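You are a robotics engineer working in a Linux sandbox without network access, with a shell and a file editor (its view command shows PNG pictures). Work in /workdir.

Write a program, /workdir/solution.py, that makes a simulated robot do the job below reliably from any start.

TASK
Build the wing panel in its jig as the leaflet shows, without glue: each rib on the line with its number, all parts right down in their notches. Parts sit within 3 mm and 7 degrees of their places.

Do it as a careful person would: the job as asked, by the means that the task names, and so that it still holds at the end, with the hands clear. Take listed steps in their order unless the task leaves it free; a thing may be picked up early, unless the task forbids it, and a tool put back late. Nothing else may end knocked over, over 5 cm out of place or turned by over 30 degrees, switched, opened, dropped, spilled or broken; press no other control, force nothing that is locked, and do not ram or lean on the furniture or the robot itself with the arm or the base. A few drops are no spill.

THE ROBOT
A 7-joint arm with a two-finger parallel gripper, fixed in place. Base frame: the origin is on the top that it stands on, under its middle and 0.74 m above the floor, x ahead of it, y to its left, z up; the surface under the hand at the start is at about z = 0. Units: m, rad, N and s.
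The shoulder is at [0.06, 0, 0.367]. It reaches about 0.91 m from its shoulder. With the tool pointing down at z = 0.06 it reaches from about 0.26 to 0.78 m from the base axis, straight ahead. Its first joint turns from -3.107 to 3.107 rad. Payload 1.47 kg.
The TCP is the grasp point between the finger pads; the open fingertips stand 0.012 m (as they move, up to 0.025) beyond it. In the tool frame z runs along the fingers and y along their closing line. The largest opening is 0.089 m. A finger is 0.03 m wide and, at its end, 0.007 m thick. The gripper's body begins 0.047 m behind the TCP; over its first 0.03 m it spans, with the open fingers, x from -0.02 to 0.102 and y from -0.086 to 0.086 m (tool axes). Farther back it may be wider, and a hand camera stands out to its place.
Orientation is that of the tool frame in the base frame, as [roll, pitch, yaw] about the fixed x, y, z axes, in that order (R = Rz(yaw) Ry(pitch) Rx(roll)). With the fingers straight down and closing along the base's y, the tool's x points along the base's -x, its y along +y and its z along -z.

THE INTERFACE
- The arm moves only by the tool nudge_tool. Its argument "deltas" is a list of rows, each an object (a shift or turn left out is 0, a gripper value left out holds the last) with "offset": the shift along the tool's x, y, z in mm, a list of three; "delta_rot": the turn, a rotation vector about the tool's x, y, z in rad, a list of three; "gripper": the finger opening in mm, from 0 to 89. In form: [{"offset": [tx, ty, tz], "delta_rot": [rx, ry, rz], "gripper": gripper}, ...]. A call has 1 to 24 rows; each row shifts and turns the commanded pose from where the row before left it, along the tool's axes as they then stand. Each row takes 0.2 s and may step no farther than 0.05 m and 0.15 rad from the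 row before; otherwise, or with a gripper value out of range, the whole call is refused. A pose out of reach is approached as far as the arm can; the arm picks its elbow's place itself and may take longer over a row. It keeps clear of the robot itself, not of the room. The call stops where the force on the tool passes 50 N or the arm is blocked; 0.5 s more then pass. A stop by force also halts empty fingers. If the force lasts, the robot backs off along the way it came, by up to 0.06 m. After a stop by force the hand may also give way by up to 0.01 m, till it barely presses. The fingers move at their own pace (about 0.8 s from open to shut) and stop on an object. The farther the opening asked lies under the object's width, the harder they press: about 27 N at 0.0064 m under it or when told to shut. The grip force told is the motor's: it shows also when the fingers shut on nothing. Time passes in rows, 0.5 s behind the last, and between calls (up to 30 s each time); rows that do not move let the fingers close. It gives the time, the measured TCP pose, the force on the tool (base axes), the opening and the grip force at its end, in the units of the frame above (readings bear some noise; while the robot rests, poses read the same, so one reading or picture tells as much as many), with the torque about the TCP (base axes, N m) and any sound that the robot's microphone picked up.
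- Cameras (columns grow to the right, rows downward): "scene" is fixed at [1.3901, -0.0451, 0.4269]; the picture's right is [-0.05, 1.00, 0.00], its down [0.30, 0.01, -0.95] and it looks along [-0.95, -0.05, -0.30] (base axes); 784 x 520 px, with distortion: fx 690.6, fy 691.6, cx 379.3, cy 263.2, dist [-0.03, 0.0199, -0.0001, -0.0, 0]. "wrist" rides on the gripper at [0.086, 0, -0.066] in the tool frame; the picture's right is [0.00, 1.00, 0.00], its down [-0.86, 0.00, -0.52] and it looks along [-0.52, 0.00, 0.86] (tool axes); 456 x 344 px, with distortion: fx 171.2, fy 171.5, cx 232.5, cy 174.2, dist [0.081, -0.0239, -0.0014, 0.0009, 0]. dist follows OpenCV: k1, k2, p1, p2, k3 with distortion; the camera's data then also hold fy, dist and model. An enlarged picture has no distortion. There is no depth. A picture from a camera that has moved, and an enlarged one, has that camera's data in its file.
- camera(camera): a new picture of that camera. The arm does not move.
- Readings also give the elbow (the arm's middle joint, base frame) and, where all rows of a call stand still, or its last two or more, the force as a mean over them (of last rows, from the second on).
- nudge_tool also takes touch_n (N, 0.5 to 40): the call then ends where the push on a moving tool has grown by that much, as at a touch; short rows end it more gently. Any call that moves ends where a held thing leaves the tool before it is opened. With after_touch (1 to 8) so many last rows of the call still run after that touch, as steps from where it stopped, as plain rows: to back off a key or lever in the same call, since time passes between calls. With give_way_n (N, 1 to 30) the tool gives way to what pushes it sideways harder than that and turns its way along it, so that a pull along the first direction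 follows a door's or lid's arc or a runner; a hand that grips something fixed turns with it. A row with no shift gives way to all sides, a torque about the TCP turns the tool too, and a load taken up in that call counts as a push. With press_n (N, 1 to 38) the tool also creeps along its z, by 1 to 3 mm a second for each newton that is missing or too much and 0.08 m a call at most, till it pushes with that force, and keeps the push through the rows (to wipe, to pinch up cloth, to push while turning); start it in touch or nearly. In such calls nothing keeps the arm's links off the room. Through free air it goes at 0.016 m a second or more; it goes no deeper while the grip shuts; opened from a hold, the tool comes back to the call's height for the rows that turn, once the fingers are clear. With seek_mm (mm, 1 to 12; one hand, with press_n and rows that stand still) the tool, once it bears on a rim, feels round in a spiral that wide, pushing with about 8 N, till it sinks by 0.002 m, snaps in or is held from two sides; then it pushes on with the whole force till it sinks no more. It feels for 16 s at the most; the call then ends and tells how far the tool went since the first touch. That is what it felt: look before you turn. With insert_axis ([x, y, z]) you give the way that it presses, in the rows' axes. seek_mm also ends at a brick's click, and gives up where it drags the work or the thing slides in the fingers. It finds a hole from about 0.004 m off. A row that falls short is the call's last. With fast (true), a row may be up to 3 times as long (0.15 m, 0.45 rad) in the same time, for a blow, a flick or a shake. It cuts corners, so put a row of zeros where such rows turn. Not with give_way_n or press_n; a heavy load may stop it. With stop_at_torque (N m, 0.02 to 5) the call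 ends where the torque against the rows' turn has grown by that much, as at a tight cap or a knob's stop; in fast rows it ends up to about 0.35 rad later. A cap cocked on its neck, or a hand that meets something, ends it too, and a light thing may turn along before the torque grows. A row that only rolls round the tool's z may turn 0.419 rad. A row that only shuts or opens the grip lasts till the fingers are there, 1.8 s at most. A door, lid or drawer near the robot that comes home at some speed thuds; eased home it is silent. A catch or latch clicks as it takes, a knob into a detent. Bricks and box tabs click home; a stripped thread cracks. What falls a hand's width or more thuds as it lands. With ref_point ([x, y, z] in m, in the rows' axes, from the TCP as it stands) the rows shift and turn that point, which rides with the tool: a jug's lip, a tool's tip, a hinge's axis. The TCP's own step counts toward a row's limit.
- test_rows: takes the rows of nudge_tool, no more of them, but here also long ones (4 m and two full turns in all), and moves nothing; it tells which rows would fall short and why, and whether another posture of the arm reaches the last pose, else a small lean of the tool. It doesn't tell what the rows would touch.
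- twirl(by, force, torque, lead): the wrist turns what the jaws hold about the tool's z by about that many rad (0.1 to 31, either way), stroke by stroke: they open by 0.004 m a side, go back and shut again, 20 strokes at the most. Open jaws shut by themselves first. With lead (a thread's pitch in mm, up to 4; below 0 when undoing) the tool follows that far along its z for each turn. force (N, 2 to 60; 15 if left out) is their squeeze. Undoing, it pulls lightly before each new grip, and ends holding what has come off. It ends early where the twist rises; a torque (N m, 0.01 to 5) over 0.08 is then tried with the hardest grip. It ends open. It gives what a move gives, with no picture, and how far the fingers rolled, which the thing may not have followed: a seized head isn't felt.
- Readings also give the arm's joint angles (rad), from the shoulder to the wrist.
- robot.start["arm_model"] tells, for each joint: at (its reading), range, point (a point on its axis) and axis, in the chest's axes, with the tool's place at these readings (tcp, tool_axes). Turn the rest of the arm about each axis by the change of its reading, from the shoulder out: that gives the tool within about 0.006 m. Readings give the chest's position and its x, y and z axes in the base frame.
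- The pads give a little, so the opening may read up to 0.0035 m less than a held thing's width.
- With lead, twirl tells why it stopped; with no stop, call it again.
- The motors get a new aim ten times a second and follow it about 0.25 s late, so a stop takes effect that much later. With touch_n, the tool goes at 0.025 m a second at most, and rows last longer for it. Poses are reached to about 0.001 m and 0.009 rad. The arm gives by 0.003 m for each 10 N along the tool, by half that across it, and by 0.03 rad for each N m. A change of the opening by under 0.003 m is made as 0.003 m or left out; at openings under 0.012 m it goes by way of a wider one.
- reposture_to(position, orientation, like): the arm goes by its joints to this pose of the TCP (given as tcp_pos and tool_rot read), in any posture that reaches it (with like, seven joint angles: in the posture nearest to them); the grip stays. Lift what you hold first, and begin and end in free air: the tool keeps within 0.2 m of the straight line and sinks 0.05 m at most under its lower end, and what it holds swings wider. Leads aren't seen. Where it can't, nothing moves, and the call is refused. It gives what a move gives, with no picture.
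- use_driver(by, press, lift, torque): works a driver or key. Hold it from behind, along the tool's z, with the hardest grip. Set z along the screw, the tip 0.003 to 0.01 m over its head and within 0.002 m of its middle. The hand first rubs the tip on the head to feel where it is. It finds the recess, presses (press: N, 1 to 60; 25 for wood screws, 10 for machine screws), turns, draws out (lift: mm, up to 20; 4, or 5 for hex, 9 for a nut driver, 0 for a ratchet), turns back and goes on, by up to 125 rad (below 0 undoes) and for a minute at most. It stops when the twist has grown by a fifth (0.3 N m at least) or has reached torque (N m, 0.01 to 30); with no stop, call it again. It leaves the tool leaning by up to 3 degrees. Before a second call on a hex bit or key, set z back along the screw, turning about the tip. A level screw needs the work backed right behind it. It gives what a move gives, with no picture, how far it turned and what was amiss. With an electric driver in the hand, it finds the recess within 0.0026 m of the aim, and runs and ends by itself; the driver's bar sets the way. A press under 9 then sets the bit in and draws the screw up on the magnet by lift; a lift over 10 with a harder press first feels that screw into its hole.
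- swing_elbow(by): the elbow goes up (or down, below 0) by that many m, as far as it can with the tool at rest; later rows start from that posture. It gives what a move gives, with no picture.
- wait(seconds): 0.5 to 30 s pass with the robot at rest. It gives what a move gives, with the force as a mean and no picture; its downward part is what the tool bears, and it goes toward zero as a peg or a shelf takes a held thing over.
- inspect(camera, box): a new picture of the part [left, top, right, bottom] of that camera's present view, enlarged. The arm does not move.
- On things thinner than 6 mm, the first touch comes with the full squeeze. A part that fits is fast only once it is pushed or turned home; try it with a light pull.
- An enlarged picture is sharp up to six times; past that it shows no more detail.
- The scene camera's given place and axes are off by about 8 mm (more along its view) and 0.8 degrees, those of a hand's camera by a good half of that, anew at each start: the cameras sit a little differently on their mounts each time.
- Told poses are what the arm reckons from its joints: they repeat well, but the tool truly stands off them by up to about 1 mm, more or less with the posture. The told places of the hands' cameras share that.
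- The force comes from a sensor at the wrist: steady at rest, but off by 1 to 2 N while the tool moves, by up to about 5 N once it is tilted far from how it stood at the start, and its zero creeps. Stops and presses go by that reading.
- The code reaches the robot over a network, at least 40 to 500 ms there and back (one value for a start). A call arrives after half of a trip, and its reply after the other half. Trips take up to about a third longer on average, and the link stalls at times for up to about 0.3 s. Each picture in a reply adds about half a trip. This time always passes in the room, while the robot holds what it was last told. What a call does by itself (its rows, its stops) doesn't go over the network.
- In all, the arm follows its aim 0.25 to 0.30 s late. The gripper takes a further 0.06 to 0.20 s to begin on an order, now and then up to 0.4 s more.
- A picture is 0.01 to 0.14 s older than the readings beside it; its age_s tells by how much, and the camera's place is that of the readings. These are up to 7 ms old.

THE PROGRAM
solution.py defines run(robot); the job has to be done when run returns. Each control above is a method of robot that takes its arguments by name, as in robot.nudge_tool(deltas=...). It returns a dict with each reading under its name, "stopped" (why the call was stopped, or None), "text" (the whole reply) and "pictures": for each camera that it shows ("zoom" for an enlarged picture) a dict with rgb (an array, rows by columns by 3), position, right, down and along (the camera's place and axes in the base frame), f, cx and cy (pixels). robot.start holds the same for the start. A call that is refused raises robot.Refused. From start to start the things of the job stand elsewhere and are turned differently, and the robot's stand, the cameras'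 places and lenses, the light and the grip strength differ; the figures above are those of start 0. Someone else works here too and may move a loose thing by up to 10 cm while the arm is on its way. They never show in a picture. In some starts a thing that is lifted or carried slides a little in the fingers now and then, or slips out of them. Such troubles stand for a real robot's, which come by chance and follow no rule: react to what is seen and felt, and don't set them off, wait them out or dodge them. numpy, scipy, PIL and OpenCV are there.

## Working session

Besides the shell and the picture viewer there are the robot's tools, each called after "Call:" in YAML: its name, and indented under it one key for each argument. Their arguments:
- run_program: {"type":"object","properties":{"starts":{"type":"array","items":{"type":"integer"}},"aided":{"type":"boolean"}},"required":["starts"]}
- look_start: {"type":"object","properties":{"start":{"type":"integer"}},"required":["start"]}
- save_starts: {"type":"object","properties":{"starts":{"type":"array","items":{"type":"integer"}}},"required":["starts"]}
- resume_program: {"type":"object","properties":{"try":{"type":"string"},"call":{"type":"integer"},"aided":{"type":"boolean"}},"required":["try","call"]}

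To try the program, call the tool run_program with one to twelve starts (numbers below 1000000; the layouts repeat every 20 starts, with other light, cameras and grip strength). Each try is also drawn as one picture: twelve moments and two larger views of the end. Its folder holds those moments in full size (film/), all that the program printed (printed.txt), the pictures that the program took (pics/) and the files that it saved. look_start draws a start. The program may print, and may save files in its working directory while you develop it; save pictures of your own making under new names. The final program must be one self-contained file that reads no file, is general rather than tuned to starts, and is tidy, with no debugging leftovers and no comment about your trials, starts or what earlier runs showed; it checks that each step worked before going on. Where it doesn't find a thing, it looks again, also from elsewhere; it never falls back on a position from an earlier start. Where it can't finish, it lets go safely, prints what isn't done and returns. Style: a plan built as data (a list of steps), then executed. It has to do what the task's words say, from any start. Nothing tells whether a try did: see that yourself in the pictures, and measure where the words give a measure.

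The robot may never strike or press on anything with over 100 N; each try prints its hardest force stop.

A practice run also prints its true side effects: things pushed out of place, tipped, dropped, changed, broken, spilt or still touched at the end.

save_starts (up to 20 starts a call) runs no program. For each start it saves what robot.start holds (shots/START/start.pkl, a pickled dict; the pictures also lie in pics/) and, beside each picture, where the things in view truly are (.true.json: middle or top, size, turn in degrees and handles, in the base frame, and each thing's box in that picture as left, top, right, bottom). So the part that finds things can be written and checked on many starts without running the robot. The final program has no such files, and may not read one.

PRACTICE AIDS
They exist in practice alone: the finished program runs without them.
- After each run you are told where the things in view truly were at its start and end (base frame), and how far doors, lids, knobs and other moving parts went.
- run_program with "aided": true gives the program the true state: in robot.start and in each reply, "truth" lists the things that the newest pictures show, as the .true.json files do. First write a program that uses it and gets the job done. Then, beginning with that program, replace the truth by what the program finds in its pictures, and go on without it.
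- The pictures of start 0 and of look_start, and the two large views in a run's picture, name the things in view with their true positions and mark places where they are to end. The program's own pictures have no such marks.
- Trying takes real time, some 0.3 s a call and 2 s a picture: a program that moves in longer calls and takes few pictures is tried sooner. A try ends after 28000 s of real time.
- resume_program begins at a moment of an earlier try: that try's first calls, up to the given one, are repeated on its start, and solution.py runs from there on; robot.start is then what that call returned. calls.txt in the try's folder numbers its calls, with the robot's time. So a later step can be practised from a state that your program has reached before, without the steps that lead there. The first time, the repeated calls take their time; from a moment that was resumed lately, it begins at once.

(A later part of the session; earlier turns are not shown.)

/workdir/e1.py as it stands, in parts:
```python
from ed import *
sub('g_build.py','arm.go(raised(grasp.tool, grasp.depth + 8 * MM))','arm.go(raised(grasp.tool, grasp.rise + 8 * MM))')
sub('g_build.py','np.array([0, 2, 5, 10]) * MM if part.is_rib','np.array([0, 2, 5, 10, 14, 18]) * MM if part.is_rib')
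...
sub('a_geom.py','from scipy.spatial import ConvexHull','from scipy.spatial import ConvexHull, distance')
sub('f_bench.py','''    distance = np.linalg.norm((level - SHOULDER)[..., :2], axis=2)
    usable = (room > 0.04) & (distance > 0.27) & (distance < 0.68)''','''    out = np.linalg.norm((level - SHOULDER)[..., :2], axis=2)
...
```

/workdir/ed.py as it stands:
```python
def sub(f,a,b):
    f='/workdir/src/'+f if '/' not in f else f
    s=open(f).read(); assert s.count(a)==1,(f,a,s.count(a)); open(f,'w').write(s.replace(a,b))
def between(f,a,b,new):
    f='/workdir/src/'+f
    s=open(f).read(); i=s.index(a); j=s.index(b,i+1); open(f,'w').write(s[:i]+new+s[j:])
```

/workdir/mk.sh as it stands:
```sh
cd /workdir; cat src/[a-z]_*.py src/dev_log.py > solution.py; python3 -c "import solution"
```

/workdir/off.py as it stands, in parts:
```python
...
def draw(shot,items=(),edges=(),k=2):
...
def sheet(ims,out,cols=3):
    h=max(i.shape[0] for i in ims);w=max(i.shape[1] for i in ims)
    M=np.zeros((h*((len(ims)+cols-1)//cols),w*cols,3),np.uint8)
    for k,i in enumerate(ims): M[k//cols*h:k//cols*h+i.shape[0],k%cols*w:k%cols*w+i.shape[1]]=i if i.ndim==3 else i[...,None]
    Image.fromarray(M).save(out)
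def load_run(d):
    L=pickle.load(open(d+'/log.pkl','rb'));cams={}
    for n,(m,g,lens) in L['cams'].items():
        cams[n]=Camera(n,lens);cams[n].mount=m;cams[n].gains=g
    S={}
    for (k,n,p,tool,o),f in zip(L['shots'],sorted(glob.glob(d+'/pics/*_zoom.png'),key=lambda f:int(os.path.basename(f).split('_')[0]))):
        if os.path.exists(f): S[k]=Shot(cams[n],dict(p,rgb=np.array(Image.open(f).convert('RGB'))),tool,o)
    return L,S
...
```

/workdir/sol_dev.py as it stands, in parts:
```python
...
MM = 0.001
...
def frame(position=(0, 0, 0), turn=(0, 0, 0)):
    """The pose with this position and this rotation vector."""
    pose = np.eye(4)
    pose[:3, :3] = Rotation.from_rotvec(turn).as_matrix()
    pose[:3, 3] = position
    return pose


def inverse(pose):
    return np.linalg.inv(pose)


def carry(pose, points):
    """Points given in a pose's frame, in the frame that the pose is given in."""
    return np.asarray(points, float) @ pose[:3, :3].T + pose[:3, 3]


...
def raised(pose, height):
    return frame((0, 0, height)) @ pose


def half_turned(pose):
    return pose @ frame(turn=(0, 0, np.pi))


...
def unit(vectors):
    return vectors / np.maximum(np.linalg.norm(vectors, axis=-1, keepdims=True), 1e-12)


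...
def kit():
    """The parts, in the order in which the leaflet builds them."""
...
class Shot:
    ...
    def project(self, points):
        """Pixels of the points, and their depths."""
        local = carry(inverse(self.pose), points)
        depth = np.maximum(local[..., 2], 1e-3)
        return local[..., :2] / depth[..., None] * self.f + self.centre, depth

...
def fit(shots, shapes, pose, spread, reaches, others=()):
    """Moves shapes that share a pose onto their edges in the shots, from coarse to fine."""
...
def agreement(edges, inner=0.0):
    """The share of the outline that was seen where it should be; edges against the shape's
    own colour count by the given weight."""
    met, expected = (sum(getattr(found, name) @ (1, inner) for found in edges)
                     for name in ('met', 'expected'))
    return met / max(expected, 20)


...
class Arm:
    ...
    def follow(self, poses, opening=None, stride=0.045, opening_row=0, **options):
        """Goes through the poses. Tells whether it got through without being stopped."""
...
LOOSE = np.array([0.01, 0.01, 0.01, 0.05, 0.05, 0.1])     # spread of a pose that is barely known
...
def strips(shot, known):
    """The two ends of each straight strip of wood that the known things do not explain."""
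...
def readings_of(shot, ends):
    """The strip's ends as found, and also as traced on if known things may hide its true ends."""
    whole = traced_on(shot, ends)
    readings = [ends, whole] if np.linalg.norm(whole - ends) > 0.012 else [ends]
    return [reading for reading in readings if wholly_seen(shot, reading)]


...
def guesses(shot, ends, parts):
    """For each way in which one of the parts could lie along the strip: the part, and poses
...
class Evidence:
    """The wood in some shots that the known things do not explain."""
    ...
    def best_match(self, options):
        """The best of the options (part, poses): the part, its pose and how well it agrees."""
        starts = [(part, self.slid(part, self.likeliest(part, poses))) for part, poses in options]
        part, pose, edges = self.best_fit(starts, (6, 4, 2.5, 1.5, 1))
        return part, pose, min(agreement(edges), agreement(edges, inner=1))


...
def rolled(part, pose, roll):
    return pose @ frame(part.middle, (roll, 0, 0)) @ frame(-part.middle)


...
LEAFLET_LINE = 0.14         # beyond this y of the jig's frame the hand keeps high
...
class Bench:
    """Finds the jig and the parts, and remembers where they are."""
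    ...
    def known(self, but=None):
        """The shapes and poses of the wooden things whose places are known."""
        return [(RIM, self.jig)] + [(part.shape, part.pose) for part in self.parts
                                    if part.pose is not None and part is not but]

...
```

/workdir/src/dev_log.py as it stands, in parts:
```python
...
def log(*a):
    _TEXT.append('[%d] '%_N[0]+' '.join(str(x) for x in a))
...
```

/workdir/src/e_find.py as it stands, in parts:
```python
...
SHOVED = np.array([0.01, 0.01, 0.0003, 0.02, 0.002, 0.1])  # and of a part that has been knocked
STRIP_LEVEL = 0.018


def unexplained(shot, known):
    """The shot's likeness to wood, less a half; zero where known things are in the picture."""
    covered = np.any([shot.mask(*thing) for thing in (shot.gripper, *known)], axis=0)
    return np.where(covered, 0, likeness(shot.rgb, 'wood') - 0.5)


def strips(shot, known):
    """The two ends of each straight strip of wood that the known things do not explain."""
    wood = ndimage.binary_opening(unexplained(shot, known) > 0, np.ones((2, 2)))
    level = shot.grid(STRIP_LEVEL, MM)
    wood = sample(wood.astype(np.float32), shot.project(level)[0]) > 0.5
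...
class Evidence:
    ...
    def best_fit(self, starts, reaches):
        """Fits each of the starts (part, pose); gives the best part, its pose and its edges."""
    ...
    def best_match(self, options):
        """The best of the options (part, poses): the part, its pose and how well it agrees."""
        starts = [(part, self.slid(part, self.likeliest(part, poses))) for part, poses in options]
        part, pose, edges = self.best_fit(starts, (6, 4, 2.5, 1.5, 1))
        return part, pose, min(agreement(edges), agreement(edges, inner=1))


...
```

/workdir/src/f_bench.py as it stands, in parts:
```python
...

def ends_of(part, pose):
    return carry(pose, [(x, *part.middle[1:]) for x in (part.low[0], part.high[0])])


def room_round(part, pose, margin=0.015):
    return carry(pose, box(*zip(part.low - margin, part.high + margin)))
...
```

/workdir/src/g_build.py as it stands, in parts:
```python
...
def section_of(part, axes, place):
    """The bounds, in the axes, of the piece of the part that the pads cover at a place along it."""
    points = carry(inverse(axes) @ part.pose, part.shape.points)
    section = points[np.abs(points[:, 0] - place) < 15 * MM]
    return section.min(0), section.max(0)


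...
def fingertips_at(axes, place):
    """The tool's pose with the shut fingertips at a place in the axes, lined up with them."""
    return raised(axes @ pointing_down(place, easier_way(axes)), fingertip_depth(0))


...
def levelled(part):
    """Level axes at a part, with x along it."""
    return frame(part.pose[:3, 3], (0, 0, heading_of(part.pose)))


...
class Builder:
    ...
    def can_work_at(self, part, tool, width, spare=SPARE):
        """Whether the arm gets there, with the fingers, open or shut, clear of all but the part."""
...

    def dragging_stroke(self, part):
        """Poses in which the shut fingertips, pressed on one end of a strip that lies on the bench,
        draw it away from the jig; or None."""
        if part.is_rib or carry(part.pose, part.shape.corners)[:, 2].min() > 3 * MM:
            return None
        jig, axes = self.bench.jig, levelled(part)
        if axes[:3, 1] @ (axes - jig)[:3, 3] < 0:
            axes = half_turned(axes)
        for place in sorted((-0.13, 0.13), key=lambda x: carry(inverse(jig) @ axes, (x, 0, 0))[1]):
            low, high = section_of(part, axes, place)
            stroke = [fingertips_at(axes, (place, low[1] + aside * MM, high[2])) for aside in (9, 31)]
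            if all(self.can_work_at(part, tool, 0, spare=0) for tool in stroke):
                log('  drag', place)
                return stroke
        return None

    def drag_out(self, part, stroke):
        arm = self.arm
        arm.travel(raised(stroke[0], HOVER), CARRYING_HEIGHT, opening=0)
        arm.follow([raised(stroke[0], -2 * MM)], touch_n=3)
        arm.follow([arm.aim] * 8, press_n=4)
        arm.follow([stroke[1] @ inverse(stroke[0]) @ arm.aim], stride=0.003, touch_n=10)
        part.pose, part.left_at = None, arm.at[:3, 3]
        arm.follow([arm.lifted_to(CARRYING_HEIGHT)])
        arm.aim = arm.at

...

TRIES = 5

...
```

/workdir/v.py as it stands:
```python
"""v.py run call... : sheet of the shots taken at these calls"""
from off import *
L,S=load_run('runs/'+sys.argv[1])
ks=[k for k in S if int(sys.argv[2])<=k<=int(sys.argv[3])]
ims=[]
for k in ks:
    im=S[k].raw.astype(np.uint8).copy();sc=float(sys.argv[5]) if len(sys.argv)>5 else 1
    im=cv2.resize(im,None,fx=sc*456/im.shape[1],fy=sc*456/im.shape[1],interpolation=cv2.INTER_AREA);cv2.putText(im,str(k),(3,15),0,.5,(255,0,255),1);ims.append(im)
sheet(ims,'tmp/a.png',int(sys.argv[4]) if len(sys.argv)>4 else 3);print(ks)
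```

View /workdir/tmp/a.png

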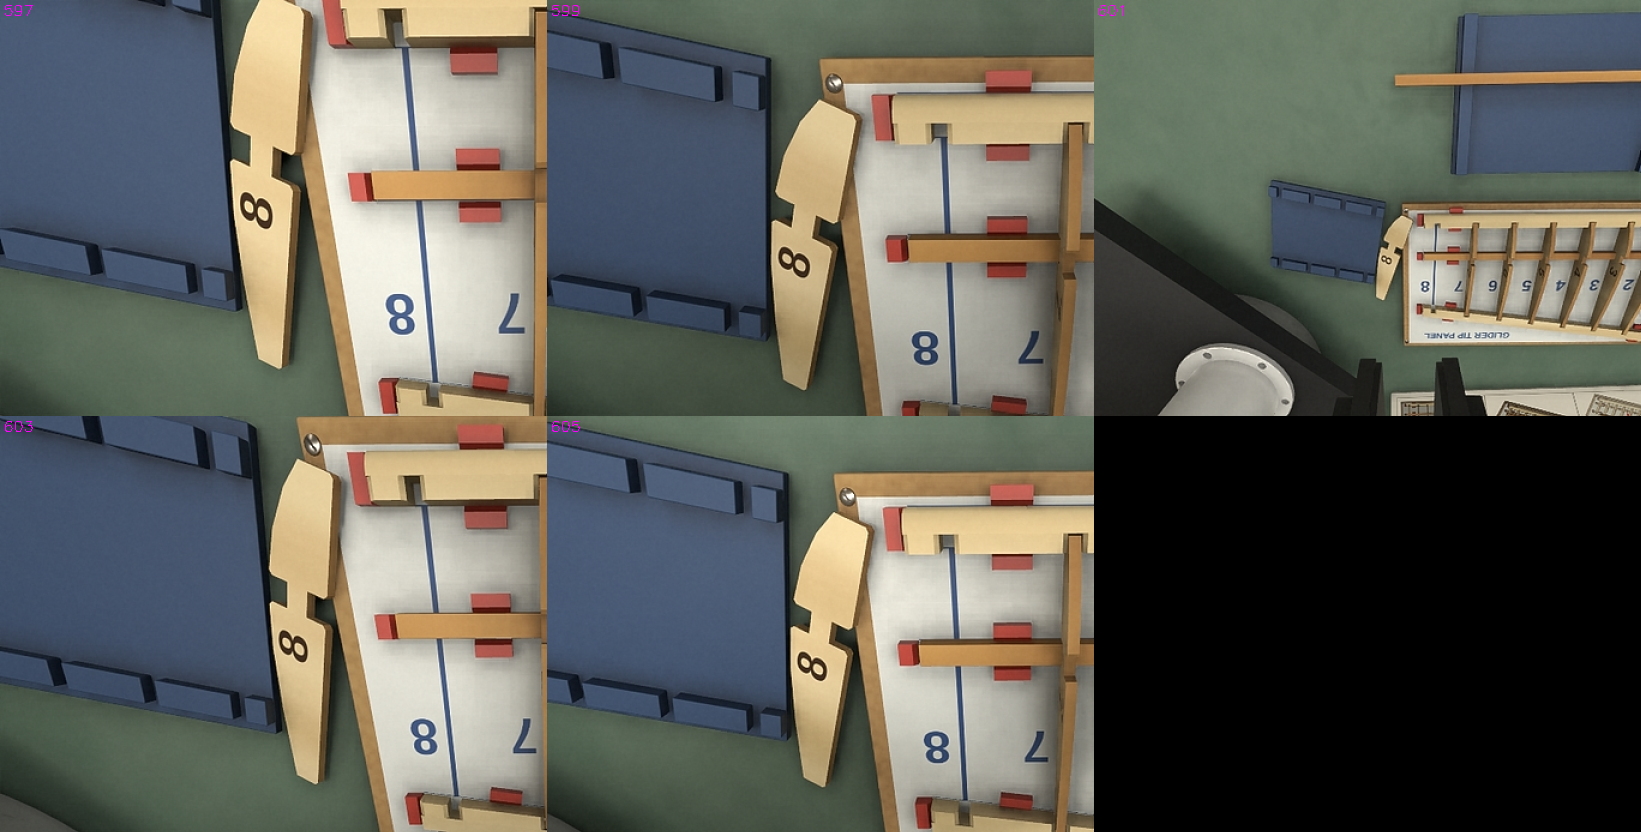

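```bash
cd /workdir && cat off.py && sh mk.sh && cat > t33.py <<'E'
"""t33.py run k0 k1 lostpart x: identification with overlay"""
from off import *
np.set_printoptions(suppress=True,linewidth=200,precision=3)
L,S=load_run('runs/'+sys.argv[1]);J=L['jig'];P=kit();ks=[k for k in S if int(sys.argv[2])<=k<=int(sys.argv[3])];j=int(sys.argv[4])
for i,p in enumerate(P): p.pose=J@p.seat if i<j else None if i==j else L['first'][p.name]
B=Bench(None,P);B.jig=J
ov=S[ks[0]];shots=[S[k] for k in ks[1:]]
for st in strips(ov,B.known()):
    for r in readings_of(ov,st):
        o=list(guesses(ov,r,[P[j]]))
        if not o: continue
        ev=Evidence(shots,B.known())
        part,pose,a=ev.best_match(o);print(a,carry(inverse(J)@pose,part.middle),pose[2,:3])
        ims=[]
        for s in shots:
            im=s.raw.astype(np.uint8).copy()
            px=s.project(carry(pose,part.shape.points))[0]
            im=cv2.resize(im,None,fx=2,fy=2)
            for q in px: cv2.circle(im,tuple((q*2+.5).astype(int)),1,(255,0,255),-1)
            ims.append(im)
        sheet(ims,'tmp/a.png',2)
E
python3 t33.py 037_start2 601 605 10
```

```text
import pickle,json,glob,time,importlib,sys,os
os.system('cat src/a_geom.py src/b_vision.py src/c_arm.py '+' '.join(sorted(glob.glob('src/[d-z]_*.py')))+' > sol_dev.py')
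from sol_dev import *
from PIL import Image
def load_log(d):
    L,pics=pickle.load(open(d+'/log.pkl','rb'))
    cams={n:Camera(n,pics[n]) for n in ('wrist','scene')}
    S={}
    for tag,n,p,tool,o in L: S.setdefault(tag,[]).append(Shot(cams[n],p,tool,o))
    return cams,S
def truth(n):
    d=json.load(open(f'shots/{n%20}/pics/000_scene.true.json'));return d if isinstance(d,list) else d['things']
def draw(shot,items=(),edges=(),k=2):
    im=cv2.resize(np.clip(shot.raw,0,255).astype(np.uint8),None,fx=k,fy=k,interpolation=cv2.INTER_CUBIC)
    for shape,pose in items:
        for q in shot.project(carry(pose,shape.points))[0]:
            if shot.within(q): cv2.circle(im,tuple(int(v) for v in (q+.5)*k),0,(0,255,255),-1)
    for e,pose in edges:
        if e.shot is not shot: continue
        X=carry(inverse(shot.pose)@pose,e.points);m=np.sum(X*e.planes,1);Y=X-m[:,None]*e.planes
        for q,mm in zip(Y[:,:2]/Y[:,2:]*shot.f+shot.centre,m):
            cv2.circle(im,tuple(int(v) for v in (q+.5)*k),1,(0,255,0) if abs(mm)<.0005 else (255,0,255),-1)
    return im
def sheet(ims,out,cols=3):
    h=max(i.shape[0] for i in ims);w=max(i.shape[1] for i in ims)
    M=np.zeros((h*((len(ims)+cols-1)//cols),w*cols,3),np.uint8)
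    for k,i in enumerate(ims): M[k//cols*h:k//cols*h+i.shape[0],k%cols*w:k%cols*w+i.shape[1]]=i if i.ndim==3 else i[...,None]
    Image.fromarray(M).save(out)
def load_run(d):
    L=pickle.load(open(d+'/log.pkl','rb'));cams={}
    for n,(m,g,lens) in L['cams'].items():
        cams[n]=Camera(n,lens);cams[n].mount=m;cams[n].gains=g
    S={}
    for (k,n,p,tool,o),f in zip(L['shots'],sorted(glob.glob(d+'/pics/*_zoom.png'),key=lambda f:int(os.path.basename(f).split('_')[0]))):
        if os.path.exists(f): S[k]=Shot(cams[n],dict(p,rgb=np.array(Image.open(f).convert('RGB'))),tool,o)
    return L,S
def log(*a): print(*a)
import sol_dev; sol_dev.log=log
       | rib 8 8492 0.60 0.62 [ 0.03 -1.   -0.04] 28 | rib 8 8192 0.41 0.36 [ 0.04 -0.71  0.7 ] 28 | rib 8 6585 0.35 0.34 [0.03 0.76 0.65] 35
0.5963302752293578 [ 0.204  0.006 -0.009] [ 0.026 -0.999 -0.041]
```

View /workdir/tmp/a.png

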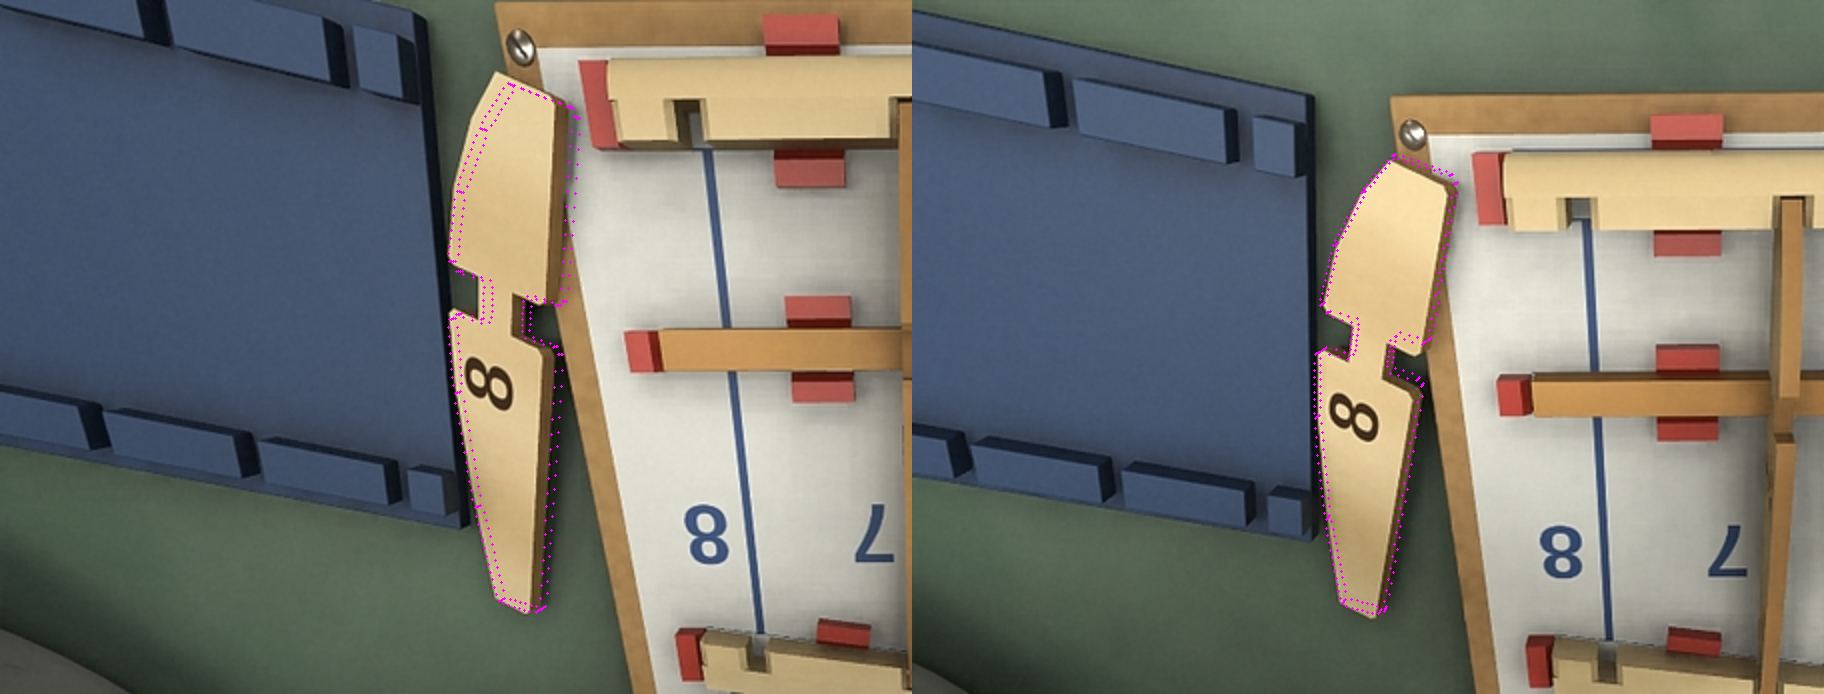

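```bash
cd /workdir && cat > e2.py <<'E'
from ed import *
sub('e_find.py','''        part, pose, edges = self.best_fit(starts, (6, 4, 2.5, 1.5, 1))
        return''','''        part, pose, edges = self.best_fit(starts, WIDE_REACHES)
        if agreement(edges) < 0.85:         # one of its ends may lie higher than the other
            starts = [pose] + [pitched(part, pose, end, rise) for end in (0, 1) for rise in (-0.01, 0.01, 0.02)]
            part, pose, edges = self.best_fit([(part, start) for start in starts], WIDE_REACHES)
        return''')
sub('e_find.py','''STRIP_LEVEL = 0.018
''','''STRIP_LEVEL = 0.018
WIDE_REACHES = (6, 4, 2.5, 1.5, 1)


def ends_of(part, pose):
    return carry(pose, [(x, *part.middle[1:]) for x in (part.low[0], part.high[0])])


def pitched(part, pose, end, rise):
    """The pose, turned about one end of the part so that the other end rises."""
    pivot, free = np.roll(ends_of(part, pose), end, axis=0)
    return frame(pivot, unit(np.cross(free - pivot, (0, 0, 1))) * rise / part.length) @ frame(-pivot) @ pose
''')
sub('f_bench.py','''def ends_of(part, pose):
    return carry(pose, [(x, *part.middle[1:]) for x in (part.low[0], part.high[0])])


''','')
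E
python3 e2.py && python3 t33.py 037_start2 601 605 10; python3 v.py 037_start11 446 456 3 1.2
```

```text
       | rib 8 8492 0.60 0.62 [ 0.03 -1.   -0.04] 28 | rib 8 8192 0.41 0.36 [ 0.04 -0.71  0.7 ] 28 | rib 8 6585 0.35 0.34 [0.03 0.76 0.65] 35
       | rib 8 8564 0.68 0.68 [ 0.04 -1.   -0.07] 27 | rib 8 8523 0.68 0.68 [ 0.03 -1.   -0.07] 27 | rib 8 8580 0.67 0.67 [ 0.06 -1.   -0.08] 27
0.6818181818181818 [ 0.203  0.006 -0.008] [ 0.044 -0.996 -0.074]
[448, 450, 452, 454, 456]
```

View /workdir/tmp/a.png

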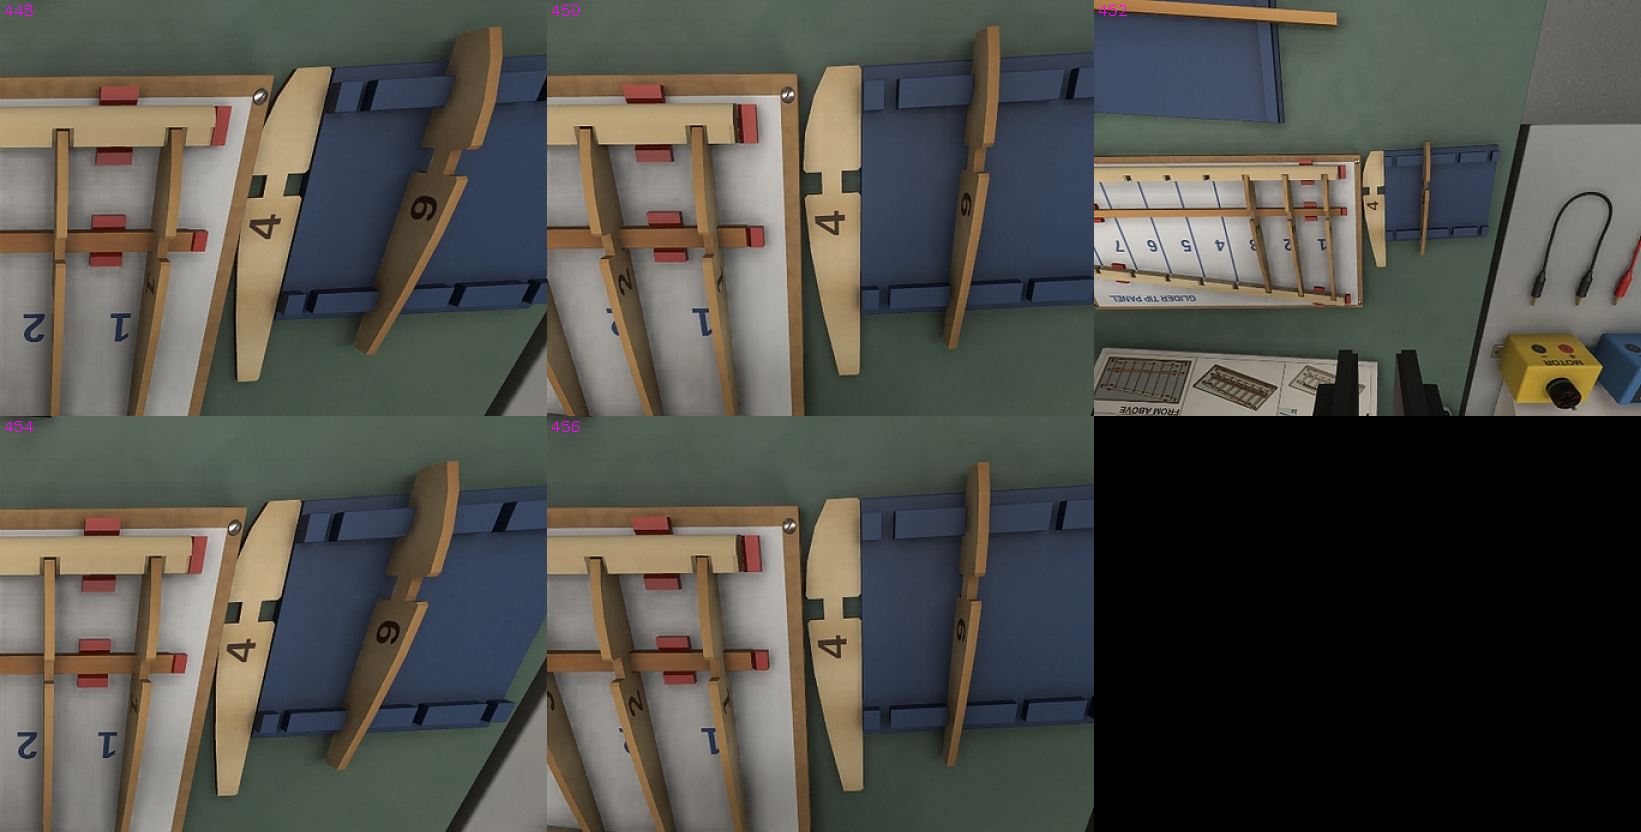

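```bash
cd /workdir && cat > t34.py <<'E'
from off import *
np.set_printoptions(suppress=True,linewidth=200,precision=3)
L,S=load_run('runs/037_start2');J=L['jig'];P=kit();j=10
for i,p in enumerate(P): p.pose=J@p.seat if i<j else None if i==j else L['first'][p.name]
B=Bench(None,P);B.jig=J
ov=S[601];shots=[S[603],S[605]]
for st in strips(ov,B.known()):
    for r in readings_of(ov,st):
        o=list(guesses(ov,r,[P[j]]))
        if not o: continue
        ev=Evidence(shots,B.known())
        part,pose,a=ev.best_match(o)
        res=[]
        for end in (0,1):
          for rise in (-.01,.01,.02):
            for lift in (0,.005,.01):
              st=raised(pitched(part,pose,end,rise),lift)
              p,e=fit(shots,[part.shape],st,LOOSE,WIDE_REACHES,B.known())
              print(end,rise,lift,round(agreement(e),2),ends_of(part,st)[:,2],ends_of(part,p)[:,2],p[2,:3])
              res.append((agreement(e),p,e))
        a,p,e=max(res,key=lambda r:r[0])
        sheet([draw(s,[(part.shape,p)],[(x,p) for x in e]) for s in shots],'tmp/a.png',2)
E
python3 t34.py
```

```text
       | rib 8 8492 0.60 0.62 [ 0.03 -1.   -0.04] 28 | rib 8 8192 0.41 0.36 [ 0.04 -0.71  0.7 ] 28 | rib 8 6585 0.35 0.34 [0.03 0.76 0.65] 35
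       | rib 8 8564 0.68 0.68 [ 0.04 -1.   -0.07] 27 | rib 8 8523 0.68 0.68 [ 0.03 -1.   -0.07] 27 | rib 8 8580 0.67 0.67 [ 0.06 -1.   -0.08] 27
0 -0.01 0 0.66 [ 0.001 -0.004] [0.    0.005] [ 0.045 -0.994 -0.1  ]
0 -0.01 0.005 0.66 [0.006 0.001] [0.001 0.007] [ 0.055 -0.993 -0.106]
0 -0.01 0.01 0.67 [0.011 0.006] [0.001 0.008] [ 0.057 -0.992 -0.11 ]
0 0.01 0 0.61 [0.001 0.016] [0.002 0.013] [ 0.096 -0.989 -0.112]
0 0.01 0.005 0.59 [0.006 0.021] [0.002 0.013] [ 0.099 -0.989 -0.113]
0 0.01 0.01 0.61 [0.011 0.026] [0.002 0.014] [ 0.102 -0.988 -0.117]
0 0.02 0 0.6 [0.001 0.026] [0.002 0.014] [ 0.11  -0.988 -0.113]
0 0.02 0.005 0.61 [0.006 0.031] [0.002 0.014] [ 0.11  -0.987 -0.116]
0 0.02 0.01 0.57 [0.011 0.036] [0.002 0.016] [ 0.12  -0.987 -0.107]
1 -0.01 0 0.62 [-0.009  0.006] [-0.     0.009] [ 0.079 -0.991 -0.109]
1 -0.01 0.005 0.61 [-0.004  0.011] [0.    0.011] [ 0.092 -0.988 -0.125]
1 -0.01 0.01 0.6 [0.001 0.016] [0.002 0.013] [ 0.096 -0.989 -0.108]
1 0.01 0 0.67 [0.011 0.006] [0.001 0.008] [ 0.057 -0.992 -0.11 ]
1 0.01 0.005 0.68 [0.016 0.011] [0.001 0.008] [ 0.061 -0.992 -0.112]
1 0.01 0.01 0.63 [0.021 0.016] [0.002 0.01 ] [ 0.067 -0.992 -0.103]
1 0.02 0 0.68 [0.021 0.006] [0.001 0.006] [ 0.048 -0.993 -0.109]
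1 0.02 0.005 0.69 [0.026 0.011] [0.002 0.008] [ 0.052 -0.993 -0.107]
1 0.02 0.01 0.65 [0.031 0.016] [0.001 0.008] [ 0.059 -0.991 -0.119]
```

View /workdir/tmp/a.png

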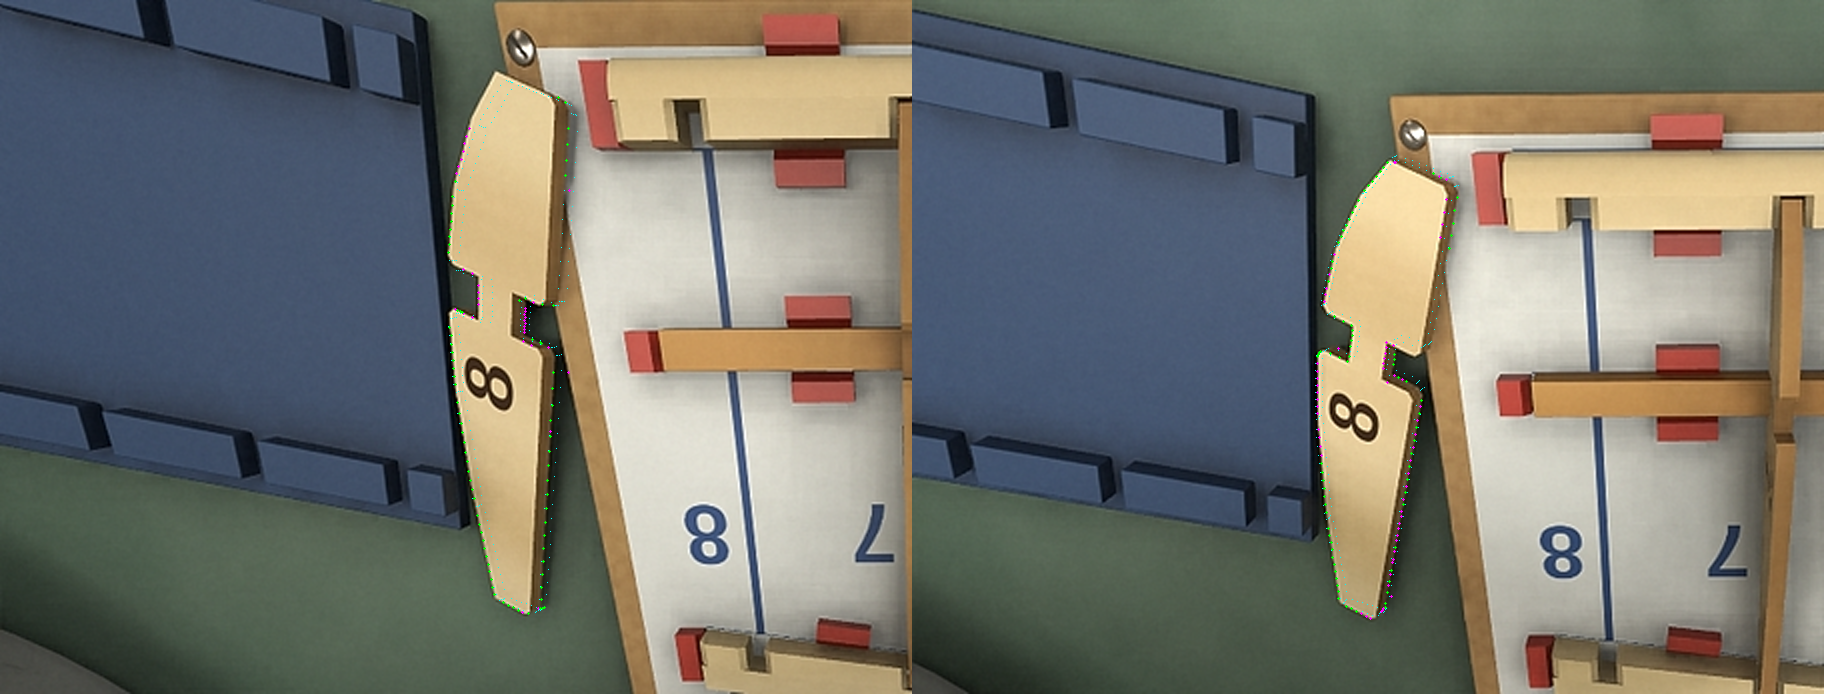

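```bash
cd /workdir && cat > t34.py <<'E'
from off import *
np.set_printoptions(suppress=True,linewidth=200,precision=3)
L,S=load_run('runs/037_start2');J=L['jig'];P=kit();j=10
for i,p in enumerate(P): p.pose=J@p.seat if i<j else None if i==j else L['first'][p.name]
B=Bench(None,P);B.jig=J
ov=S[601];shots=[S[603],S[605]]
for st in strips(ov,B.known()):
    for r in readings_of(ov,st):
        o=list(guesses(ov,r,[P[j]]))
        if not o: continue
        ev=Evidence(shots,B.known())
        part,pose,a=ev.best_match(o)
        res=[]
        for roll in (-.35,0,.35):
          for rise in (0,.01):
            for lift in (0,.005):
              st=raised(pitched(part,rolled(part,pose,roll),0,rise),lift)
              p,e=fit(shots,[part.shape],st,LOOSE,WIDE_REACHES,B.known())
              print(roll,rise,lift,round(agreement(e),2),ends_of(part,st)[:,2],ends_of(part,p)[:,2],p[2,:3])
              res.append((agreement(e),p,e))
        a,p,e=max(res,key=lambda r:r[0])
        sheet([draw(s,[(part.shape,p)],[(x,p) for x in e]) for s in shots],'tmp/a.png',2)
E
python3 t34.py
```

```text
       | rib 8 8492 0.60 0.62 [ 0.03 -1.   -0.04] 28 | rib 8 8192 0.41 0.36 [ 0.04 -0.71  0.7 ] 28 | rib 8 6585 0.35 0.34 [0.03 0.76 0.65] 35
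       | rib 8 8564 0.68 0.68 [ 0.04 -1.   -0.07] 27 | rib 8 8523 0.68 0.68 [ 0.03 -1.   -0.07] 27 | rib 8 8580 0.67 0.67 [ 0.06 -1.   -0.08] 27
-0.35 0 0 0.93 [0.001 0.006] [0.002 0.015] [ 0.114 -0.937 -0.329]
-0.35 0 0.005 0.94 [0.006 0.011] [0.002 0.015] [ 0.115 -0.937 -0.33 ]
-0.35 0.01 0 0.94 [0.001 0.016] [0.002 0.016] [ 0.121 -0.936 -0.332]
-0.35 0.01 0.005 0.94 [0.006 0.021] [0.002 0.016] [ 0.122 -0.935 -0.333]
0 0 0 0.63 [0.001 0.006] [0.001 0.008] [ 0.068 -0.992 -0.11 ]
0 0 0.005 0.66 [0.006 0.011] [0.001 0.009] [ 0.073 -0.991 -0.113]
0 0.01 0 0.61 [0.001 0.016] [0.002 0.013] [ 0.096 -0.989 -0.112]
0 0.01 0.005 0.59 [0.006 0.021] [0.002 0.013] [ 0.099 -0.989 -0.113]
0.35 0 0 0.57 [0.001 0.006] [0.002 0.001] [-0.013 -0.963  0.268]
0.35 0 0.005 0.54 [0.006 0.011] [0.003 0.002] [-0.006 -0.964  0.267]
0.35 0.01 0 0.48 [0.001 0.016] [0.002 0.005] [ 0.022 -0.965  0.26 ]
0.35 0.01 0.005 0.48 [0.006 0.021] [0.002 0.005] [ 0.025 -0.966  0.255]
```

```bash
cd /workdir && cat > e2.py <<'E'
from ed import *
sub('e_find.py','''        if agreement(edges) < 0.85:         # one of its ends may lie higher than the other
            starts = [pose] + [pitched(part, pose, end, rise) for end in (0, 1) for rise in (-0.01, 0.01, 0.02)]
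            part, pose, edges = self.best_fit([(part, start) for start in starts], WIDE_REACHES)
''','''        if agreement(edges) < 0.85:         # it may lean a little more or less
            starts = [(part, rolled(part, pose, roll)) for roll in (0, -0.35, 0.35)]
            part, pose, edges = self.best_fit(starts, WIDE_REACHES)
''')
between('e_find.py','def pitched(','def unexplained(','')
between('g_build.py','    def dragging_stroke(','    def drag_out(','''    def dragging_stroke(self, part):
        """Poses in which the shut fingertips, pressed on one end of a part that lies on the bench,
        draw it away from the jig, a strip sideways and a rib lengthwise; or None."""
        if carry(part.pose, part.shape.corners)[:, 2].min() > 3 * MM:
            return None
        jig, axes = self.bench.jig, levelled(part)
        way = np.array([0.1, 0, 0] if part.is_rib else [0, 0.022, 0])
        source = carry(jig, (0, LEAFLET_LINE if part.is_rib else 0, 0))
        if axes[:3, :3] @ way @ (axes[:3, 3] - source) < 0:
            axes = half_turned(axes)
        if part.is_rib:
            places = carry(inverse(axes), ends_of(part, part.pose))[:, 0].max() - np.array([0.018, 0.035])
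        else:
            places = sorted((-0.13, 0.13), key=lambda x: carry(inverse(jig) @ axes, (x, 0, 0))[1])
        for place in places:
            low, high = section_of(part, axes, place)
            tips = (place, (low[1] + high[1]) / 2 if part.is_rib else low[1] + 9 * MM, high[2])
            stroke = [fingertips_at(axes, tips + share * way) for share in np.linspace(0, 1, 5)]
            if all(self.can_work_at(part, tool, 0, spare=0) for tool in stroke):
                log('  drag', place)
                return stroke
        return None

''')
sub('g_build.py','arm.follow([stroke[1] @ inverse(stroke[0]) @ arm.aim]','arm.follow([stroke[-1] @ inverse(stroke[0]) @ arm.aim]')
sub('g_build.py','TRIES = 5','TRIES = 8')
E
cat ed.py; python3 e2.py && sed -n 1,25p src/e_find.py && python3 t33.py 037_start2 601 605 10; cat mkres.py
```

```text
def sub(f,a,b):
    f='/workdir/src/'+f if '/' not in f else f
    s=open(f).read(); assert s.count(a)==1,(f,a,s.count(a)); open(f,'w').write(s.replace(a,b))
def between(f,a,b,new):
    f='/workdir/src/'+f
    s=open(f).read(); i=s.index(a); j=s.index(b,i+1); open(f,'w').write(s[:i]+new+s[j:])


# ---------------------------------------------------------------- finding parts

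LOOSE = np.array([0.01, 0.01, 0.01, 0.05, 0.05, 0.1])     # spread of a pose that is barely known
SHOVED = np.array([0.01, 0.01, 0.0003, 0.02, 0.002, 0.1])  # and of a part that has been knocked
STRIP_LEVEL = 0.018
WIDE_REACHES = (6, 4, 2.5, 1.5, 1)


def ends_of(part, pose):
    return carry(pose, [(x, *part.middle[1:]) for x in (part.low[0], part.high[0])])


def unexplained(shot, known):
    """The shot's likeness to wood, less a half; zero where known things are in the picture."""
    covered = np.any([shot.mask(*thing) for thing in (shot.gripper, *known)], axis=0)
    return np.where(covered, 0, likeness(shot.rgb, 'wood') - 0.5)


def strips(shot, known):
    """The two ends of each straight strip of wood that the known things do not explain."""
    wood = ndimage.binary_opening(unexplained(shot, known) > 0, np.ones((2, 2)))
    level = shot.grid(STRIP_LEVEL, MM)
    wood = sample(wood.astype(np.float32), shot.project(level)[0]) > 0.5
       | rib 8 8492 0.60 0.62 [ 0.03 -1.   -0.04] 28 | rib 8 8192 0.41 0.36 [ 0.04 -0.71  0.7 ] 28 | rib 8 6585 0.35 0.34 [0.03 0.76 0.65] 35
       | rib 8 8857 0.92 0.92 [ 0.11 -0.94 -0.32] 26 | rib 8 8580 0.67 0.67 [ 0.06 -1.   -0.08] 27 | rib 8 8168 0.55 0.54 [-0.03 -0.95  0.3 ] 28
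0.9180790960451978 [ 0.202  0.006 -0.004] [ 0.111 -0.94  -0.322]
"""mkres.py rundir first_part [count] [extra code file]: a dev solution.py that goes on from a logged state"""
import sys,pickle,base64,os,numpy as np
os.system('sh mk.sh')
from solution import *
L=pickle.load(open(sys.argv[1]+'/log.pkl','rb'))
first=int(sys.argv[2]);count=int(sys.argv[3]) if len(sys.argv)>3 else 12
k,n,p,tool,o=[s for s in L['shots'] if s[1]=='wrist'][-1]
cams={n:(m,g,{k:(v.shape if k=='rgb' else v) for k,v in lens.items()}) for n,(m,g,lens) in L['cams'].items()}
parts=L.get('first',L['parts'])
st=dict(jig=L['jig'],cams=cams,parts=parts,wot=inverse(tool)@told_pose(p))
extra=open(sys.argv[4]).read() if len(sys.argv)>4 else 'def prelude(b): pass\n'
open('solution.py','a').write(f'''
import base64
LOOK=1
_ST=pickle.loads(base64.b64decode({base64.b64encode(pickle.dumps(st))!r}))
{extra}
def _run(robot):
    lens={{n:dict(c[2],rgb=np.zeros(c[2]['rgb'],np.uint8)) for n,c in _ST['cams'].items()}}
    robot.start=dict(robot.wait(seconds=0.5),pictures=lens)
    b=Builder(robot);a=b.arm;a.wrist_on_tool=_ST['wot']
    for c in (a.wrist,a.scene): c.mount,c.gains=_ST['cams'][c.name][:2]
    b.bench.jig=_ST['jig'];b.bench.scene_usable=True
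    for i,p in enumerate(b.parts):
        p.pose=_ST['parts'][p.name] if i>={first} else b.bench.seat_of(p);p.done=i<{first}
    b.built={first}
    prelude(b)
    plan=make_plan(b);execute(b,plan[2+{first}:2+min(12,{first+count})]+plan[-1:]*LOOK)
''')
```

```bash
cd /workdir && python3 mkres.py runs/037_start11 6 1 && python3 -c "import solution" && sed -n 440,450p runs/037_start11/calls.txt | cut -c1-150
```

```text
440 685.8 s nudge_tool
441 686.5 s nudge_tool
442 687.3 s nudge_tool
443 688.7 s nudge_tool
444 689.7 s nudge_tool
445 691.2 s nudge_tool
446 692.6 s nudge_tool
447 694.9 s nudge_tool
448 695.0 s inspect
449 696.6 s nudge_tool
450 696.7 s inspect
```

Call:
resume_program:
  try: "037_start11"
  call: 446

```text
start 11: the program ran to its end; ended at 709 s after 20 calls; force stops 0; side effects: none; picture: runs/038_start11/film.png
truly, at the start (base frame, m): leading edge middle [0.636, -0.032, 0.019], turned 132.0 degrees; trailing edge middle [0.556, -0.104, 0.018], turned 132.0 degrees; spruce spar middle [0.609, -0.056, 0.016], turned 132.0 degrees; spruce spar middle [0.583, -0.08, 0.016], turned 132.0 degrees; wing rib middle [0.682, -0.389, 0.019], turned 135.0 degrees; wing rib middle [0.28, 0.004, 0.019], turned 127.0 degrees; wing rib middle [0.71, -0.409, 0.019], turned 135.0 degrees; wing rib middle [0.64, -0.334, 0.019], turned 135.0 degrees; wing rib middle [0.246, 0.064, 0.019], turned 127.0 degrees; wing rib middle [0.668, -0.354, 0.019], turned 135.0 degrees; wing rib middle [0.312, -0.014, 0.019], turned 127.0 degrees; wing rib middle [0.273, 0.042, 0.019], turned 127.0 degrees; stick rest middle [0.596, -0.068, 0.006], turned 132.0 degrees; rib holder middle [0.282, 0.027, 0.007], turned 127.0 degrees
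truly, at the end (base frame, m): leading edge middle [0.511, -0.146, 0.019], turned 135.0 degrees; trailing edge middle [0.414, -0.243, 0.018], turned 127.0 degrees; spruce spar middle [0.609, -0.056, 0.016], turned 132.0 degrees; spruce spar middle [0.482, -0.177, 0.016], turned 135.0 degrees; wing rib middle [0.559, -0.306, 0.025], turned 135.0 degrees; wing rib middle [0.531, -0.274, 0.025], turned 135.0 degrees; wing rib middle [0.505, -0.242, 0.025], turned 135.0 degrees; wing rib middle [0.618, -0.323, 0.002], turned -23.0 degrees; wing rib middle [0.246, 0.064, 0.019], turned 127.0 degrees; wing rib middle [0.669, -0.352, 0.019], turned 137.0 degrees; wing rib middle [0.312, -0.015, 0.019], turned 127.0 degrees; wing rib middle [0.273, 0.042, 0.019], turned 127.0 degrees; leaflet middle [0.249, -0.394, 0.133], turned 131.0 degrees; stick rest middle [0.596, -0.068, 0.006], turned 132.0 degrees; rib holder middle [0.684, -0.361, 0.007], turned 137.0 degrees; rib holder middle [0.282, 0.027, 0.007], turned 127.0 degrees
The wing panel is built.
```

```bash
cd /workdir && python3 mkres.py runs/037_start11 6 2 && python3 -c "import solution"
```

```text
(no output)
```

Call:
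resume_program:
  try: "037_start11"
  call: 446

```text
start 11: the program ran to its end; ended at 814 s after 55 calls; force stops 0; side effects: none; picture: runs/039_start11/film.png
truly, at the start (base frame, m): leading edge middle [0.636, -0.032, 0.019], turned 132.0 degrees; trailing edge middle [0.556, -0.104, 0.018], turned 132.0 degrees; spruce spar middle [0.609, -0.056, 0.016], turned 132.0 degrees; spruce spar middle [0.583, -0.08, 0.016], turned 132.0 degrees; wing rib middle [0.682, -0.389, 0.019], turned 135.0 degrees; wing rib middle [0.28, 0.004, 0.019], turned 127.0 degrees; wing rib middle [0.71, -0.409, 0.019], turned 135.0 degrees; wing rib middle [0.64, -0.334, 0.019], turned 135.0 degrees; wing rib middle [0.246, 0.064, 0.019], turned 127.0 degrees; wing rib middle [0.668, -0.354, 0.019], turned 135.0 degrees; wing rib middle [0.312, -0.014, 0.019], turned 127.0 degrees; wing rib middle [0.273, 0.042, 0.019], turned 127.0 degrees; stick rest middle [0.596, -0.068, 0.006], turned 132.0 degrees; rib holder middle [0.282, 0.027, 0.007], turned 127.0 degrees
truly, at the end (base frame, m): leading edge middle [0.511, -0.146, 0.019], turned 135.0 degrees; trailing edge middle [0.414, -0.243, 0.018], turned 127.0 degrees; spruce spar middle [0.609, -0.056, 0.016], turned 132.0 degrees; spruce spar middle [0.482, -0.177, 0.016], turned 135.0 degrees; wing rib middle [0.559, -0.306, 0.025], turned 135.0 degrees; wing rib middle [0.531, -0.274, 0.025], turned 135.0 degrees; wing rib middle [0.505, -0.242, 0.025], turned 135.0 degrees; wing rib middle [0.618, -0.323, 0.002], turned -23.0 degrees; wing rib middle [0.246, 0.064, 0.019], turned 127.0 degrees; wing rib middle [0.669, -0.352, 0.019], turned 137.0 degrees; wing rib middle [0.312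, -0.015, 0.019], turned 127.0 degrees; wing rib middle [0.273, 0.042, 0.019], turned 127.0 degrees; rib holder middle [0.684, -0.361, 0.007], turned 137.0 degrees; black banana plug middle [0.702, -0.553, 0.006], turned 135.0 degrees; black test lead middle [0.781, -0.518, 0.003]; stick rest middle [0.596, -0.068, 0.006], turned 132.0 degrees
Trying to seat the rib 4: the fingers cannot get at the rib 4.
Trying to seat the rib 4: the fingers cannot get at the rib 4.
Trying to seat the rib 4: the fingers cannot get at the rib 4.
Trying to seat the rib 4: the fingers cannot get at the rib 4.
Trying to seat the rib 4: the fingers cannot get at the rib 4.
Trying to seat the rib 4: the fingers cannot get at the rib 4.
Trying to seat the rib 4: the fingers cannot get at the rib 4.
Trying to seat the rib 4: the fingers cannot get at the rib 4.
Not done: seat the rib 4; look the panel over.
```

```bash
cd /workdir && cut -c1-170 runs/039_start11/log.txt | head -70
```

```text
[1] rib 3
[6]        | rib 3 14705 0.99 0.92 [ 0. -0.  1.] 45
[6]   refit rib 3 [1.   1.   0.97] [ 0.9 -0.2  0.3 -3.6 -1.2 -2.2]
[6]   misfit 1.0
[6] rib 4
[10]        | rib 4 -4737 0.00 0.00 [-0.  0.  1.] 45
[10]   refit rib 4 [0. 0.] [ 0.  0.  0. -0. -0.  0.]
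[18]        | rib 4 8290 0.90 0.90 [-0. -1. -0.] 48 | rib 5 8224 0.87 0.86 [-0.01 -1.   -0.01] 47 | rib 4 7758 0.50 0.48 [ 0.03 -0.74 -0.67] 49
[18]   identify [ 0.621 -0.322  0.018] rib 4 0.9
[18]   misfit 198.4
[18]   roll -90 [-200.    7.  -10.]
[18] TROUBLE the fingers cannot get at the rib 4
[19] rib 4
[23]        | rib 4 9649 0.91 0.91 [-0.   -1.   -0.01] 48
[23]   refit rib 4 [0.83 0.98] [ 0.2  0.3 -0.1 -3.   0.6  1. ]
[23]   misfit 198.4
[23]   roll -90 [-200.    7.  -10.]
[23] TROUBLE the fingers cannot get at the rib 4
[24] rib 4
[28]        | rib 4 9699 0.90 0.90 [-0.   -1.   -0.01] 48
[28]   refit rib 4 [0.82 0.98] [-0.1  0.   0.  -1.4 -0.5 -0.7]
[28]   misfit 198.4
[28]   roll -90 [-200.    7.  -10.]
[28] TROUBLE the fingers cannot get at the rib 4
[29] rib 4
[33]        | rib 4 9651 0.95 0.95 [-0.   -1.   -0.01] 48
[33]   refit rib 4 [0.9  0.98] [ 0.1 -0.6  0.   1.7 -0.3 -3.2]
[33]   misfit 198.4
[33]   roll -90 [-200.    7.   -9.]
[33] TROUBLE the fingers cannot get at the rib 4
[34] rib 4
[38]        | rib 4 9676 0.92 0.91 [-0.01 -1.   -0.01] 48
[38]   refit rib 4 [0.85 0.98] [-0.2  0.6 -0.3 -1.   1.1  4.9]
[38]   misfit 198.6
[38]   roll -90 [-201.    7.  -10.]
[38] TROUBLE the fingers cannot get at the rib 4
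[39] rib 4
[43]        | rib 4 9725 0.91 0.90 [-0.01 -1.   -0.01] 48
[43]   refit rib 4 [0.82 0.98] [-0.   0.2  0.2 -3.3 -0.3  0.3]
[43]   misfit 198.4
[43]   roll -91 [-201.    7.  -10.]
[43] TROUBLE the fingers cannot get at the rib 4
[44] rib 4
[48]        | rib 4 9730 0.91 0.91 [-0.   -1.   -0.01] 48
[48]   refit rib 4 [0.83 0.98] [ 0.2 -0.4 -0.   0.  -0.1 -0.9]
[48]   misfit 198.4
[48]   roll -91 [-201.    7.  -10.]
[48] TROUBLE the fingers cannot get at the rib 4
[49] rib 4
[53]        | rib 4 9704 0.94 0.94 [-0.   -1.   -0.01] 48
[53]   refit rib 4 [0.88 0.98] [ 0.1 -0.2 -0.1  1.3 -0.3 -1.6]
[53]   misfit 198.6
[53]   roll -90 [-201.    7.  -10.]
[53] TROUBLE the fingers cannot get at the rib 4
```

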